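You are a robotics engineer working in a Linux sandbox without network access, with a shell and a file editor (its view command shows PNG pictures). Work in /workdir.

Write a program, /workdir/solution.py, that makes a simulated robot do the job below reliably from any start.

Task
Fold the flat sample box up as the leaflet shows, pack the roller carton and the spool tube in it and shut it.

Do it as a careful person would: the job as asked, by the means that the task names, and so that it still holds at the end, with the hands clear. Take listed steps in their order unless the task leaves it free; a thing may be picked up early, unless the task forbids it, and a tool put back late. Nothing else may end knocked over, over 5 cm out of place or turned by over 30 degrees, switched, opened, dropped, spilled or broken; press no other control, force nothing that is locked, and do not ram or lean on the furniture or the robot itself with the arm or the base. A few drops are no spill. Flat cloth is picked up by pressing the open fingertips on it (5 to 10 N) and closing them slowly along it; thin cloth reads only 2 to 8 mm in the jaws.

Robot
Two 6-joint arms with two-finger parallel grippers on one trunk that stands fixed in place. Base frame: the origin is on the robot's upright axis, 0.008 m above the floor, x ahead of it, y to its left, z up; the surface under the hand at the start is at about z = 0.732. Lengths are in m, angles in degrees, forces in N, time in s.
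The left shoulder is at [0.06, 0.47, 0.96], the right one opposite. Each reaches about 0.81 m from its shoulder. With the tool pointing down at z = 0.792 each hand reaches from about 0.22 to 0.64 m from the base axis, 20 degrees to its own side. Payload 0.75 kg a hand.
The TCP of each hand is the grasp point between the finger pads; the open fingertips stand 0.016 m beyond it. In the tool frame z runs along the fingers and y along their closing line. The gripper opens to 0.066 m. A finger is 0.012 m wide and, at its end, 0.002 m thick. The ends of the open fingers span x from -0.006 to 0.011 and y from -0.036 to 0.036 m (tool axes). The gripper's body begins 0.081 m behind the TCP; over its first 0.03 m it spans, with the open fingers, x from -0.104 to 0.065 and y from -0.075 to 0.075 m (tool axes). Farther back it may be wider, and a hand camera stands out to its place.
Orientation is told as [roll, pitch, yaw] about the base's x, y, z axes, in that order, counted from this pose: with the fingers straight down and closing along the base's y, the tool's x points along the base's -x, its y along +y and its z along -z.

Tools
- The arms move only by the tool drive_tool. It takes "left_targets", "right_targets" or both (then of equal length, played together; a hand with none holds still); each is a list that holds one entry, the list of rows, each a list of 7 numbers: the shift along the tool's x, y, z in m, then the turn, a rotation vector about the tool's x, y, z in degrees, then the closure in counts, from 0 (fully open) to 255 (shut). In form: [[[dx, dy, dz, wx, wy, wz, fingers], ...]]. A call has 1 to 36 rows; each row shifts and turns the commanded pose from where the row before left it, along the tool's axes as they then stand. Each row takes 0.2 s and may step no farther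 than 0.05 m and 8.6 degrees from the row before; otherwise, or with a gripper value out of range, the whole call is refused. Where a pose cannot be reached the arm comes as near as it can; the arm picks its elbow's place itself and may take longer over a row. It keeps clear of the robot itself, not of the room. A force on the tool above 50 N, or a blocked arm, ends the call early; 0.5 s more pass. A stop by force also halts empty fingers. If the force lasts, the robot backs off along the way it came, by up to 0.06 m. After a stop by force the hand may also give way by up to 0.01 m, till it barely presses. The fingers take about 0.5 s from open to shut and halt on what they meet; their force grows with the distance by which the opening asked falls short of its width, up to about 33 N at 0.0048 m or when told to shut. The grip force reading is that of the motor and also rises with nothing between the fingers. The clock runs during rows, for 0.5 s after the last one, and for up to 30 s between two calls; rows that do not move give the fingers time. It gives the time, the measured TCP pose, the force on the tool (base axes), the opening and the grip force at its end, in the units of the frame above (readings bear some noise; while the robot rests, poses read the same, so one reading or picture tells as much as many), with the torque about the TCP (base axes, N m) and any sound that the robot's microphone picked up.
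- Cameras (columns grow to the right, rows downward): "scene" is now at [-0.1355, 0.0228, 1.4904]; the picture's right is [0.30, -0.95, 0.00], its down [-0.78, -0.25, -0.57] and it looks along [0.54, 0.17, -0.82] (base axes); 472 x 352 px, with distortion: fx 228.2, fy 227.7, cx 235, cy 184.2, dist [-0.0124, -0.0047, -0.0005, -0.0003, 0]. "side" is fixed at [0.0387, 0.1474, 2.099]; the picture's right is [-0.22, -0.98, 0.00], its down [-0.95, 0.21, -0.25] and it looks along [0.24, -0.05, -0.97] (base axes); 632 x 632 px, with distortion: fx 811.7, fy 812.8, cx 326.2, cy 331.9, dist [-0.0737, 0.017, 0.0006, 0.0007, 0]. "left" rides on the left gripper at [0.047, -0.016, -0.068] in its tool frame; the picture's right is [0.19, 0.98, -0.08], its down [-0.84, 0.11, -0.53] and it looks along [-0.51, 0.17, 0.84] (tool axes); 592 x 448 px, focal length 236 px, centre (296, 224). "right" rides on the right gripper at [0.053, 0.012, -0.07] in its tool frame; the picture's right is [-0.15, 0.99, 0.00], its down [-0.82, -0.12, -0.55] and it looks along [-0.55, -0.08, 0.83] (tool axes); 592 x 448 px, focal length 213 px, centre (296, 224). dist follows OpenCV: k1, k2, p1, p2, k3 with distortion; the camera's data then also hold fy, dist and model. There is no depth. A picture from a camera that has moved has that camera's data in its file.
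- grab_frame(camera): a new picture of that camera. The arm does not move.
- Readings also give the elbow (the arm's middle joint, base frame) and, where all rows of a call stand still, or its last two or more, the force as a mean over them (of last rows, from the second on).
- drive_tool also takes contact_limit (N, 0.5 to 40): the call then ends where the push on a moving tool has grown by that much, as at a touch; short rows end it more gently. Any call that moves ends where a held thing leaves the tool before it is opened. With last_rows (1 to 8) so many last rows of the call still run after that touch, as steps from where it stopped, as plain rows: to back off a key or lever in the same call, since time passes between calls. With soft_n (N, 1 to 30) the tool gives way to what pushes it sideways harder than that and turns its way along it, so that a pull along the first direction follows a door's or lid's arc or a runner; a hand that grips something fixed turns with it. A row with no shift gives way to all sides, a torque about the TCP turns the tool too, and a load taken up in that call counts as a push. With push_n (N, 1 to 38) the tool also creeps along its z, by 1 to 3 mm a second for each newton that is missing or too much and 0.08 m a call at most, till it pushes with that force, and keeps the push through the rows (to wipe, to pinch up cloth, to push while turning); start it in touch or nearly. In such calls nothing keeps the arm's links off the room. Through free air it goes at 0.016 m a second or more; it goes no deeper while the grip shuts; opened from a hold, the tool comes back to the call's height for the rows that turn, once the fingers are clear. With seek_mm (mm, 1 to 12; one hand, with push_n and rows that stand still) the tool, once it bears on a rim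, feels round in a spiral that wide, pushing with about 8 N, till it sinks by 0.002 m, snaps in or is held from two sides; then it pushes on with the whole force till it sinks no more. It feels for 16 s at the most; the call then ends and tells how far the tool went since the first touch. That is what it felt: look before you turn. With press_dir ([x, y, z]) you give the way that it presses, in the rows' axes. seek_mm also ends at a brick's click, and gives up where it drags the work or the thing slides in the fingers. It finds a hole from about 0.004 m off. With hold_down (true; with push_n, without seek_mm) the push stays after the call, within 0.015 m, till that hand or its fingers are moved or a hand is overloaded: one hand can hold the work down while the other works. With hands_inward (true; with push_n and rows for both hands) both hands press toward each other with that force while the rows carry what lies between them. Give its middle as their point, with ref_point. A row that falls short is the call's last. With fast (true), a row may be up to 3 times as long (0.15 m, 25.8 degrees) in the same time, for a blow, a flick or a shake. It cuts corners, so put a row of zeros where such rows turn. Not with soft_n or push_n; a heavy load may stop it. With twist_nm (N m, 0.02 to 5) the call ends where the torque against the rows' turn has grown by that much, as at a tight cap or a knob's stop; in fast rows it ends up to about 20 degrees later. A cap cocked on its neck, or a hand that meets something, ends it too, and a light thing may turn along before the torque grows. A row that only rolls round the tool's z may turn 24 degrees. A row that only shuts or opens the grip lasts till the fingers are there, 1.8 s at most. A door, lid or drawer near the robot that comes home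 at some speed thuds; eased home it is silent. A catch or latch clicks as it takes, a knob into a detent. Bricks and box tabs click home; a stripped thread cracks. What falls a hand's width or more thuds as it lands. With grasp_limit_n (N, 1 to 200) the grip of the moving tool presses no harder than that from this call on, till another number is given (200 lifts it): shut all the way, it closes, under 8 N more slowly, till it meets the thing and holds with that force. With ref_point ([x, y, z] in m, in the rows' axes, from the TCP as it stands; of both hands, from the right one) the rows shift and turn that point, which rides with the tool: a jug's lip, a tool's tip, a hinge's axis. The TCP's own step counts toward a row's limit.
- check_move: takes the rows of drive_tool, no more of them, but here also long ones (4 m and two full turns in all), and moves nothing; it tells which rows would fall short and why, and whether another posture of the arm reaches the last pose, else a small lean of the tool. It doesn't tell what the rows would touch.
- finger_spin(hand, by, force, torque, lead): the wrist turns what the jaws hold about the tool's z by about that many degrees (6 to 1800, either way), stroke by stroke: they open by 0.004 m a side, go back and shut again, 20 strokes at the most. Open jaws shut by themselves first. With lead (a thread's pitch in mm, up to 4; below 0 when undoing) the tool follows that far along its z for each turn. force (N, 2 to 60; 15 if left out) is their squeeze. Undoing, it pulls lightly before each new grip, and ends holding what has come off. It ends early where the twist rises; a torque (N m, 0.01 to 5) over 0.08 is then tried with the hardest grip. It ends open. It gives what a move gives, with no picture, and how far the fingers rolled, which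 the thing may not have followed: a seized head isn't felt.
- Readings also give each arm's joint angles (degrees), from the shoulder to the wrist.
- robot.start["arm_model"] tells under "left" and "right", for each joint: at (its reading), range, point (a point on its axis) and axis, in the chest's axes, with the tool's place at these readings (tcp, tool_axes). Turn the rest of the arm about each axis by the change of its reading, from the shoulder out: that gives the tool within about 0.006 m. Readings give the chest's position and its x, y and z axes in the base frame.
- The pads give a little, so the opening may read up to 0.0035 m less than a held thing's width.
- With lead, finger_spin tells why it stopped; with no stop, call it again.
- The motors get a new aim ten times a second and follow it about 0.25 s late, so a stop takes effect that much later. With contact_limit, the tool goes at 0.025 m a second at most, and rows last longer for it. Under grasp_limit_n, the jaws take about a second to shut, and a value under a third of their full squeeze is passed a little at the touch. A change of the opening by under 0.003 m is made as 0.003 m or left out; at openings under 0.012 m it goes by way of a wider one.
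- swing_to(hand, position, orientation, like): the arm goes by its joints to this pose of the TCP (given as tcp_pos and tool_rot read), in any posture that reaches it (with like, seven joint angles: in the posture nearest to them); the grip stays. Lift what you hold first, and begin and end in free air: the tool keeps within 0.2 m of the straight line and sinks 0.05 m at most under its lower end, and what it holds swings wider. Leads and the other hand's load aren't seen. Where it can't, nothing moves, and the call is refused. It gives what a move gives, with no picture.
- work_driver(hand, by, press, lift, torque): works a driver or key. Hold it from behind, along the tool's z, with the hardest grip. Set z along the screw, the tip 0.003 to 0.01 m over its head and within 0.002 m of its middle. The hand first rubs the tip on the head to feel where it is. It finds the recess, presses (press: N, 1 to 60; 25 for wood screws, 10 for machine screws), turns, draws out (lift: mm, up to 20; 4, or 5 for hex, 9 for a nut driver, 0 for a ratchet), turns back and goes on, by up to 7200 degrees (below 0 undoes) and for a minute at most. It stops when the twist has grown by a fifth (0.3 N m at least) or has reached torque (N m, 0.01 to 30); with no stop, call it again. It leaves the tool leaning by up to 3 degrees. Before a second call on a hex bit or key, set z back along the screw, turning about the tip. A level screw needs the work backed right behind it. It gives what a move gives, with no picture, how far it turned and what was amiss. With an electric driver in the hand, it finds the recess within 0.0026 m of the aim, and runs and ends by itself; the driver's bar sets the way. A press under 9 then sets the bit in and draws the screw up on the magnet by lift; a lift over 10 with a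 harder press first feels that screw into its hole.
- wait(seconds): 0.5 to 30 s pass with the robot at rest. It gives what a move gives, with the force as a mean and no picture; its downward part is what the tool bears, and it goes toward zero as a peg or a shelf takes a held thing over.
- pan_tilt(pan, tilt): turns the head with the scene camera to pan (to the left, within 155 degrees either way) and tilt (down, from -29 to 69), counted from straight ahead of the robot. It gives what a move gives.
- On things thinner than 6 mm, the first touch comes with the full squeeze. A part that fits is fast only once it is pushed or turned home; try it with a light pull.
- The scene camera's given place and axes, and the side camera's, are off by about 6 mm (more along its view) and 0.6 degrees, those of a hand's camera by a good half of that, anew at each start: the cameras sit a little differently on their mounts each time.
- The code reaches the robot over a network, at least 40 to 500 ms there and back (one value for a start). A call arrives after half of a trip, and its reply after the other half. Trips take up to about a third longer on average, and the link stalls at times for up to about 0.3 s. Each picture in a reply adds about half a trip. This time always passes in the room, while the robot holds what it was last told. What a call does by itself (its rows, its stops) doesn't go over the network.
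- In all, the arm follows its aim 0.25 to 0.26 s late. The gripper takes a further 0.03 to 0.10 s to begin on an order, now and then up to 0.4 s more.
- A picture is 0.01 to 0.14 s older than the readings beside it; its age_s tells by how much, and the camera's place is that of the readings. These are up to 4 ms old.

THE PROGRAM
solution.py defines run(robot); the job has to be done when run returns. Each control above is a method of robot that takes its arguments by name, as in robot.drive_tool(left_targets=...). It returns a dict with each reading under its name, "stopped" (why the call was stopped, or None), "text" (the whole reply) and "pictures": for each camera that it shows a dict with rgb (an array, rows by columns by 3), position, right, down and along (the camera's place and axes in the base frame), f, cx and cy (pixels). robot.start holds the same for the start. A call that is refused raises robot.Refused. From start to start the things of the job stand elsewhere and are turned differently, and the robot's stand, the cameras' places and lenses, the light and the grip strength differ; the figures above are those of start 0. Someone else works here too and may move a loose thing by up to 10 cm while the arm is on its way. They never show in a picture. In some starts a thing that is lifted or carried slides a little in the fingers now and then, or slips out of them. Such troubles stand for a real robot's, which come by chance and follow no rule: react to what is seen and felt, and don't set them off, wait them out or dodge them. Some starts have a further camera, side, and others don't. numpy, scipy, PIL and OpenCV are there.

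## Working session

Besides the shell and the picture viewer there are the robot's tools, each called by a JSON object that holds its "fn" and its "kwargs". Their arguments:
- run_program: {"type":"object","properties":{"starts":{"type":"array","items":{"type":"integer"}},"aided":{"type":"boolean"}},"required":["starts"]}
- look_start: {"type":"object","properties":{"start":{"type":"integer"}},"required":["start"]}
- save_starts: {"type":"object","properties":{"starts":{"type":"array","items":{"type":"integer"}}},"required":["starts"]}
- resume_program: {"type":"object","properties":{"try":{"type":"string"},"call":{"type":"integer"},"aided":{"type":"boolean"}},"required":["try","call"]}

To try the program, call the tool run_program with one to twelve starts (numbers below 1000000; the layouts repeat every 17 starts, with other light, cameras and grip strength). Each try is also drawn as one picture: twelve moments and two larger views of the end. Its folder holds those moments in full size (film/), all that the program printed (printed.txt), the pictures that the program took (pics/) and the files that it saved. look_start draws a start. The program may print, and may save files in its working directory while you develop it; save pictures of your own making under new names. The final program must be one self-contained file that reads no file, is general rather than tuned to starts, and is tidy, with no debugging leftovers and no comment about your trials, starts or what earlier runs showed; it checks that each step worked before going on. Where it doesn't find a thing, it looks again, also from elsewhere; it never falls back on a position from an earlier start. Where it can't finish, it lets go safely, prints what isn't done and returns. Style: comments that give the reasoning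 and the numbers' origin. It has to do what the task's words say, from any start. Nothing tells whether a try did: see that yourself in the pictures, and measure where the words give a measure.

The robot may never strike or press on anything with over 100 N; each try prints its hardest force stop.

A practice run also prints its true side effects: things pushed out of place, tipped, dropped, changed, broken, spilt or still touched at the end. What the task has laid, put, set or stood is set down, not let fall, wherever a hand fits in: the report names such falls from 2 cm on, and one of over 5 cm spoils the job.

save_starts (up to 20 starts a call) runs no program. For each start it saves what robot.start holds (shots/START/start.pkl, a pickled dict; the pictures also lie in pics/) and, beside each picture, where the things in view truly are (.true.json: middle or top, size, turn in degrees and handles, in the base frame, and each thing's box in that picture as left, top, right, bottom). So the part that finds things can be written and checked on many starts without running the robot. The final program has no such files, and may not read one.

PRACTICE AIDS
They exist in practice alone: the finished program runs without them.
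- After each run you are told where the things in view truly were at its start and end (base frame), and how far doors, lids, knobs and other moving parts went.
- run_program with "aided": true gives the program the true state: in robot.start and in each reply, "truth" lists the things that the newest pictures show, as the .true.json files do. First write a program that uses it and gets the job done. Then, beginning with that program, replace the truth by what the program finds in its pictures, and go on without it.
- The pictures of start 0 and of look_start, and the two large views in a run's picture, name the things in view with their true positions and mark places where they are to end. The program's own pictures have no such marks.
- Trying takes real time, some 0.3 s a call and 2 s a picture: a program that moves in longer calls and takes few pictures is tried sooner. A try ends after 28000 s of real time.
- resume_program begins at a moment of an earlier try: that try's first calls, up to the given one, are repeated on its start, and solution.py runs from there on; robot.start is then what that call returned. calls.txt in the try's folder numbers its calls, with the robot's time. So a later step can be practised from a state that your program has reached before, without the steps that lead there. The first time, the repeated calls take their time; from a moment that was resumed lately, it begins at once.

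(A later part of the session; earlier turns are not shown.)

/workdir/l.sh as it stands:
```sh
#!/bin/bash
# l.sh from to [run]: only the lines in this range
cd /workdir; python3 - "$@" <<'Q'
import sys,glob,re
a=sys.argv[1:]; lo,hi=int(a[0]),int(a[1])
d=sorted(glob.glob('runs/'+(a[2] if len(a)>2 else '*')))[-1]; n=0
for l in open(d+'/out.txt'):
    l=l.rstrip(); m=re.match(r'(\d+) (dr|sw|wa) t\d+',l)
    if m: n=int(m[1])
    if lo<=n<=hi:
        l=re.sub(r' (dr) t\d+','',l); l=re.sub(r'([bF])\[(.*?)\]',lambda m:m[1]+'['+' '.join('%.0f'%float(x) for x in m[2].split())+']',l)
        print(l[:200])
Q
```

```bash
cd /workdir && wc -l src/*.py && cat m.sh mk.sh
```

```text
   249 src/a_geom.py
   364 src/b_vision.py
   171 src/c_motion.py
   172 src/d_plan.py
   376 src/e_look.py
   562 src/f_fold.py
   344 src/g_pack.py
  2238 total
n() { /workdir/l.sh "$@" | grep -v "^   fit" | cut -c1-230; }; n "$@"
#!/bin/bash
cd /workdir; cat src/*.py dev/dbg.py dev/$1.py > solution.py; python3 -m py_compile solution.py
```

```bash
cd /workdir && cat src/g_pack.py
```

```text
# ---------------------------------------------------------------- packing and shutting

def outside(frames, panel, x, y):
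    """A point (mm, as on the flat blank) of a panel's outer face, and the way out from it."""
    R, t = frames[panel]
    return t + R @ [x * MM, y * MM, -CARD / 2], -R[:, 2]


def spanning(first, second, flip, roll):
    """The pose with one fingertip on each of two faces. The fingers point as far down as they
    can, and are then rolled about the line between their tips."""
    closing = unit(second[0] - first[0])
    along = rot(roll * DEG * closing) @ unit(closing * closing[2] - EZ)
    # A finger's end is 10 mm wide, so one corner touches before its middle does.
    a, b = (p + n * 5 * MM * abs(n @ np.cross(closing, along)) for p, n in (first, second))
    closing = unit(b - a)
    axes = aimed(along - closing * (along @ closing), flip * closing)
    return Pose((a + b) / 2 - 3.4 * MM * axes[:, 0], axes, np.linalg.norm(b - a))


class Job(Folder):

    def carry(self, name, goals, costs, height, lift):
        """Takes an item across its width and sets it down at the best of these places."""
        width = ITEMS[name][1]

        def pose(flip, lean, tilt, along, place, level, opening=min(width + 0.024, OPEN)):
            above = 6 + 5 * abs(math.sin(lean * DEG)) + opening / MM / 3 * abs(math.sin(tilt * DEG))
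            return on_panel((rz(place[2]), np.array([*place[:2], level])), (along, 0, above),
                            rx(tilt * DEG) @ ry(lean * DEG) @ aimed(-EZ, flip * EY), opening)

        def path(grip, goal):
            place, level = self.items[name]
            way = np.linspace(place, planned + wrap(goal - planned), 5)
            return [pose(*grip, place, level), *(pose(*grip, at, self.bench() + lift) for at in way),
                    pose(*grip, goal, height, width + 0.01)]

        def awkward(flip, lean, tilt, along):
            return abs(lean) / 200 + abs(tilt) / 12 + abs(along) / 100
        for _ in range(4):
            frames, planned = self.est.frames(), self.items[name][0]
            grips = {h: sorted((self.risk(h, [(pose(*g, *self.items[name]), frames)], (name, "bottom"), (), 2.5) + awkward(*g), g)
                               for g in itertools.product(FLIPS, (0, -15, 15, -30, 30, -37, 37, -45, 45), (0, -10, 10), (0, -22, 22)))
                     for h in HANDS}
            ways = [(h, g, k, turn) for h in HANDS for cost, g in grips[h][:20] if cost < 2.5
                    for k in range(len(goals)) for turn in (0, math.pi)]
            hand, grip, k, turn = self.choose(
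                "carry the " + name, ways, lambda _, g, k, turn: [(p, frames) for p in path(g, goals[k] + [0, 0, turn])],
                (name, "bottom"), dislike=lambda _, g, k, turn: awkward(*g) + costs[k], limit=3.5)
            self.take_turn(hand)
            self.travel(hand, pose(*grip, *self.items[name]).back(0.09))
            if self.still_there(name, hand, planned):
                self.move(0.06, rest=2, **{hand: pose(*grip, *self.items[name]).but(0.028 * EZ)})
                if self.still_there(name, hand, planned):
                    break
        else:
            raise Stuck("the " + name + " is not where it was")
        first, *rest = path(grip, goals[k] + [0, 0, turn])
        self.move(0.04, rest=1, **{hand: [first.but(0.024 * EZ), first]})
        # Light card, so a light grip: 8 N carries it with a wide margin.
        self.move(0.05, rest=8, grasp_limit_n=8, **{hand: first.but(opening=SHUT)})
        try:
            for leg, speed in ((rest[:1], 0.05), (rest[1:-1], 0.1), (rest[-1:], 0.05)):
                if abs(self.est.opening[hand] - width) > 0.007:
                    raise Stuck("the " + name + " is not in the fingers")
                self.move(speed, rest=1, go_on=0, **{hand: [p.but(opening=SHUT) for p in leg]})
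        finally:
            self.put_item(name, np.array([*self.tip(hand)[:2], goals[k][2]]))
        self.withdraw(hand, lift + 0.01, width + 0.01)

    def still_there(self, name, hand, planned):
        """Looks at an item from above; if it has gone, seeks it. Where one of its ends is out
        of view, its place along itself stays as it was."""
        before = self.items[name][0]
        shown = self.find_item(name, self.view(hand))
        if not shown:
            self.park(hand)
            self.locate(name)
            return False
        place = self.items[name][0]
        place[2] = planned[2] + wrap(2 * (place[2] - planned[2])) / 2
        along = rz(place[2])[:, 0]
        if shown < 0.8 and abs((place - before) @ along) < 0.025:
            place -= (place - before) @ along * along
        self.put_item(name, place)
        return (abs(place - planned) < [0.02, 0.02, 15 * DEG]).all()

    def set_aside(self, name, zone):
        """Puts an item on a free spot of the bench, outside this outline and in easy reach."""
        edge, place = rim(item_corners(name)[[0, 2, 6, 4]], 6, 0)[0], self.items[name][0]
        spots = np.mgrid[0.26:0.7:0.02, -0.1:0.6:0.02, 0:math.pi:30 * DEG].reshape(3, -1).T
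        points = np.array([placed(edge, spot, self.bench()) for spot in spots])
        second, = set(ITEMS) - {name}
        reach = np.linalg.norm(spots[:, :2] - SHOULDER["left"][:2], axis=1)
        room = np.min([clearance(zone, points), clearance(placed(item_corners(second), *self.items[second]), points),
                       -self.off_bench(points).max(1), points[..., 0].min(1) - 0.2, reach - 0.2,
                       [from_solid(self.obstacles["leaflet"], p).min() - 0.04 for p in points]], 0)
        cost = 10 * np.maximum(0.05 - room, 0) + np.linalg.norm(spots[:, :2] - place[:2], axis=1) + 3 * np.maximum(reach - 0.54, 0)
        some = np.argsort(cost)[np.r_[:16, 16:256:8]]
        self.carry(name, spots[some], 5 * (cost[some] - cost.min()), self.bench(), 0.032)
        self.locate(name)

    def fetch(self, name):
        """An item that is only just in reach cannot be taken far; it is first brought nearer."""
        self.set_aside(name, card_points(self.est.frames()))

    def make_room(self):
        """Moves the items out of the way that the blank will take."""
        self.choose_station()
        # The hand that raises the front needs 60 mm of clear bench before the inner wall's edge.
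        needed = np.r_[EDGE_POINT, brick((20, 90), (235,), (0,))]
        zone = np.vstack([placed(EDGE_POINT, self.place(), 0)] + [placed(needed, self.station(x), 0) for x in (NEAR, FAR)])
        for name in [*ITEMS] * 2:
            if clearance(zone, placed(rim(item_corners(name)[[0, 2, 6, 4]], 6, 0)[0], *self.items[name])) < 0.015:
                try:
                    self.set_aside(name, zone)
                except Cramped:
                    self.fetch(name)

    def first_side(self):
        self.calibrate("right", [(0.32, 15, 0), (0.24, 30, 60)])
        for hand, s in (("right", 1), ("left", -1)):
            self.calibrate(hand, [(0.2, 30, 90 * s), (0.21, 45, -30 * s), (0.21, 15, 150 * s)])
        self.raise_side(2)

    def second_side(self):
        """The blank now lies where the rest is done, so the arms' errors are taken there too."""
        for hand in (self.busy, other(self.busy)):
            s = 1 if hand == "right" else -1
            self.calibrate(hand, [(0.2, 0, -30 * s), (0.2, 15, 90 * s)])
        self.raise_side(1)

    def pack(self, name, y):
        """Lays an item across the box, clear of where the wings and the flap will come down."""
        def packed():
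            middle, axes = self.est.box_pose()
            corners = (placed(item_corners(name), *self.items[name]) - middle) @ axes
            return (abs(corners[:, :2] - [0, -2 * MM]) < [0.077, 0.059]).all() and abs(corners[:, 1].mean() - y * MM) < 0.014
        for _ in range(3):
            middle, axes = self.est.box_pose()
            if not packed():
                try:
                    self.carry(name, [np.array([*(middle + y * MM * axes[:, 1])[:2], self.place()[2]])], [0], self.bench() + CARD, 0.062)
                except Cramped:
                    self.fetch(name)
            self.inspect(self.busy, 0)
            if not self.find_item(name, self.view(self.busy)):
                self.locate(name)
            if packed():
                return
        raise Stuck("the " + name + " does not lie flat in the box")

    def on_wing(self, s, flip, roll, back, lid, wing, squeeze=0):
        """One fingertip on the lid and the other on a wing, near its free edge."""
        frames = self.shape(back=back, lid=lid, **{"wing+": wing, "wing-": wing})
        pose = spanning(outside(frames, "lid", s * (56 - wing / 4), -222),
                        outside(frames, "wing+" if s > 0 else "wing-", s * 111, -222), flip, s * roll)
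        return pose.but(push=frames["bottom"][0] @ [-s * squeeze, 0, 0] + 2.5 * frames["lid"][0][:, 2]), frames

    def tuck_wings(self):
        """The wings pass inside the sides only while both are pushed past square, and that has
        to be done while the lid is still steep. The hands' pushes cancel, so the box stays put."""
        goal = np.array([MIDWAY, 0, -18 * DEG])
        self.bring(goal, 6)
        _, hold, goal = self.take_side(["side-"], ["left"], goal, places=(20,), back=90, lid=47)
        self.slide("left", goal)
        self.move(0.05, left=hold(90).but(push=press(15)))

        def rise(flip, last_roll):
            """There and back again: a fresh crease is so stiff that it would shove the loose box."""
            stages = [*np.linspace((self.est.angle("back"), self.est.angle("lid")), (80, 28), 5), (90, 47), (80, 33)]
            return [self.on_wing(1, flip, np.interp(b + l, (45, 85, 108), (72, 58, last_roll)), b, l, 45) for b, l in stages]
        # Back wall, lid, wings, and the push on the wings.
        squeeze = [(80, 33, 45), (79, 32, 65, 1), (78, 31, 85, 4), (78, 31, 103, 6), (85, 40, 103, 6), (88, 50, 103, 6), (89, 58, 103, 6)]
        touched = ("lid", "wing+", "wing-")
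        _, *far = self.choose("raise the lid", itertools.product(["right"], FLIPS, (45, 55, 35)),
                              lambda _, *way: rise(*way) + [self.on_wing(1, *way, 90, 62, 100)], touched,
                              dislike=lambda _, flip, roll: abs(roll - 50) / 100)
        self.travel("right", rise(*far)[0][0].back(0.025), touched)
        self.look(*HANDS)
        path = [pose for pose, _ in rise(*far)]
        for crease, angle in (("back", 77), ("lid", 37), ("back ear+", 85), ("back ear-", 85)):
            self.est.expect(crease, angle, 6)
        self.move(0.05, rest=15, right=path[:-1])
        self.move(0.05, right=path[-1])
        self.withdraw("left", 0.07, 0.024)
        _, *near = self.choose("reach the near wing", itertools.product(["left"], FLIPS, (5, -5, 15)),
                               lambda _, *way: [self.on_wing(-1, *way, *s) for s in squeeze[::3]],
                               touched, self.on_wing(1, *far, *squeeze[3])[:1])
        self.travel("left", self.on_wing(-1, *near, *squeeze[0])[0].back(0.04), touched)
        self.look(*HANDS)

        def together(*stages):
            self.move(0.03, rest=1, right=[self.on_wing(1, *far, *s)[0] for s in stages],
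                      left=[self.on_wing(-1, *near, *s)[0] for s in stages])
        together(*squeeze)
        # Wings that sit on the sides hold the hands up, or else spread and slip out from under them.
        left, right = (self.lag(hand) @ self.est.box_pose()[1] for hand in HANDS)
        if min(left[2], right[2]) > 0.007 or left[0] - right[0] > 0.016:
            for crease, angle in (("back", 48), ("lid", 30), ("wing+", 40), ("wing-", 40)):
                self.est.expect(crease, angle, 10)
            raise Stuck("a wing sits on a side")
        together((90, 62, 98, 5), (90, 62, 70))
        for crease, angle in (("back", 88), ("lid", 64), ("wing+", 87), ("wing-", 87), ("back ear+", 90), ("back ear-", 90)):
            self.est.expect(crease, angle, 3)
        self.withdraw("left")

    def on_lid(self, flip, roll, lid, newtons):
        """The second finger comes down on the front wall, so the lid ends flush with that."""
        frames = self.shape(back=90, lid=lid)
        return spanning(outside(frames, "lid", 0, -235), outside(frames, "lid", 0, -268), flip, roll).but(push=press(newtons))

    def tuck_flap(self):
        """One finger lowers the lid while the other holds the flap past square. The right hand
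        takes that push from behind the back wall."""
        def shape(lid, flap):
            return self.shape(back=90, lid=lid, flap=flap)

        def on_flap(flip, roll, lid, flap, squeeze=0, depth=26):
            frames = shape(lid, flap)
            pose = spanning(outside(frames, "lid", 0, -215), outside(frames, "flap", 0, -260.3 - depth), flip, roll)
            return pose.but(push=frames["bottom"][0] @ [0, -squeeze, -3 - 3 * (lid > 70)])

        def behind(flip, roll, newtons=0):
            frames = self.shape(back=90)
            return spanning(outside(frames, "back", -28, -108), outside(frames, "back", 28, -108),
                            flip, roll).but(push=newtons * frames["bottom"][0][:, 1])
        lid = self.est.angle("lid")
        _, *way = self.choose("tuck the flap in", itertools.product(["left"], FLIPS, (0, -15, 15, -30, 30)),
                              lambda _, *way: [(on_flap(*way, *s), shape(*s)) for s in ((lid, 50), (77, 103))], NAMES,
                              [self.aim("right")], lambda _, flip, roll: abs(roll) / 200)
        self.travel("left", on_flap(*way, lid, 50).but(0.03 * EZ))
        self.look("left")
        self.require(back=72, lid=54)
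        lid = max(self.est.angle("lid") + self.est.angle("back") - 90, 62)
        self.move(0.04, left=on_flap(*way, lid, 50))
        self.withdraw("right")
        _, *prop = self.choose("back the box", itertools.product(["right"], FLIPS, (50, 40, 60)),
                               lambda _, *prop: [(behind(*prop), self.shape(back=90))], NAMES, [self.aim("left")])
        self.travel("right", behind(*prop).back(0.03))
        self.look(*HANDS)
        self.move(0.04, right=behind(*prop))
        stages = [(lid, 80, 4), (lid + 1, 103, 7), (70, 103, 7), (77, 101, 7)]
        self.move(0.03, left=[on_flap(*way, *s) for s in stages], right=[behind(*prop, s[2] + 3) for s in stages])
        self.move(0.03, left=[on_flap(*way, 79, 70, 0, 12), on_flap(*way, 80, 0, 0, 12)], right=behind(*prop, 2))
        self.move(0.03, rest=25, left=[self.on_lid(*way, *s) for s in ((82, 4), (86, 6), (90, 8), (90, 16))],
                  right=[behind(*prop, newtons) for newtons in (2, 3, 5, 10)])
        self.withdraw("right")

    def press_lid(self):
        lid = min(self.est.angle("lid"), 84)
        _, *way = self.choose("press the lid", itertools.product(["left"], FLIPS, (0, -15, 15)),
                              lambda _, *way: [(self.on_lid(*way, lid, 0), self.shape())], NAMES)
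        self.travel("left", self.on_lid(*way, lid, 0).but(0.03 * EZ))
        self.look("left")
        self.move(0.03, rest=25, left=[self.on_lid(*way, *s) for s in ((lid, 4), (90, 8), (90, 20))])

    def shut(self):
        angle = self.est.angle
        for name in ITEMS:
            self.obstacles.pop(name, None)       # they lie below the rim, and go where the box goes
        if angle("back") + angle("lid") < 138:
            # Lying low, the back wall catches under its ears. Nor does a push on a limp lid raise it.
            if angle("back") < 26 or angle("lid") > 30:
                self.bend_wing(1, 65, [{"back": (None, a), "lid": (None, 0)} for a in (88, 75, 65)])
                self.withdraw("left", 0.08)
            if min(angle("wing+"), angle("wing-")) < 40:
                self.fold_wings()
            self.tuck_wings()
        for _ in range(2):
            if angle("lid") < 76 or angle("flap") < 70:
                self.tuck_flap()
            else:
                self.press_lid()
            flush = self.lag("left")[2] < 0.004
            self.withdraw("left")
            for crease in CREASES:
                self.est.expect(crease, 89, 6 if hangs_on(crease, "lid") else 1.5)
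            self.take_turn("left")
            self.inspect("left", 20, (50, 35, 15))
            if flush and angle("lid") > 86:
                break
        self.require(back=82, lid=80 if flush else 86, flap=55, **{"wing+": 55, "wing-": 55})

    def let_go(self):
        """Sets down an item that is in the fingers, frees both hands and draws them back."""
        for hand in HANDS:
            pose = Pose(*self.est.hand_pose(hand), self.aim(hand).opening)
            if np.linalg.norm(pose.tip - PARKED[hand].tip) < 0.03:
                continue
            if pose.opening == SHUT and self.est.opening[hand] > 0.016 and any(
                    np.linalg.norm(pose.tip[:2] - place[:2]) < 0.02 for place, _ in self.items.values()):
                with contextlib.suppress(Stuck):
                    self.move(0.03, contact_limit=8, **{hand: pose.but((self.bench() + 0.009 - pose.tip[2]) * EZ)})
            with contextlib.suppress(Stuck):
                self.withdraw(hand, 0.07, min(self.est.opening[hand] + 0.024, OPEN))
            self.swing(hand, self.aim(hand).but(max(self.bench() + 0.16 - self.aim(hand).tip[2], 0.02) * EZ))
            self.swing(hand, PARKED[hand])
        for crease in CREASES:
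            if self.est.angle(crease) > 5:
                self.est.expect(crease, self.est.angle(crease), 8)

    def steps(self):
        return [("find the things on the bench", self.survey),
                ("clear the room that the blank needs", self.make_room),
                ("fold up the first side", self.first_side),
                ("fold up the second side", self.second_side),
                ("fold in the back ears", lambda: self.fold_ears("back")),
                ("fold in the front ears", lambda: self.fold_ears("front")),
                ("fold up the front wall", self.raise_front),
                ("roll the front wall over into its slots", self.lock_front),
                ("fold up the back wall", self.raise_back),
                ("fold in the wings and the flap", self.fold_wings),
                ("pack the roller carton", lambda: self.pack("roller carton", 14)),
                ("pack the spool tube", lambda: self.pack("spool tube", -39)),
                ("shut the lid", self.shut)]

    def attempt(self, step, tries=6):
        """Does a step. After a mishap it lets go, looks at how things stand and tries again.
        Gives the last mishap if the step is still not done."""
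        mishap = None
        for _ in range(tries):
            try:
                if mishap and self.bench_edges is not None:
                    self.inspect(self.busy)
                return step()
            except (Stuck, self.robot.Refused) as why:
                mishap = str(why)
                with contextlib.suppress(self.robot.Refused):
                    self.let_go()
        return mishap


def run(robot):
    job = Job(robot)
    steps = job.steps()
    for number, (_, step) in enumerate(steps):
        if mishap := job.attempt(step):
            print(f"Stopped: {mishap}. Not done: {'; '.join(name for name, _ in steps[number:])}.")
            return
    job.let_go()
    print("The box is folded, packed and shut.")
```

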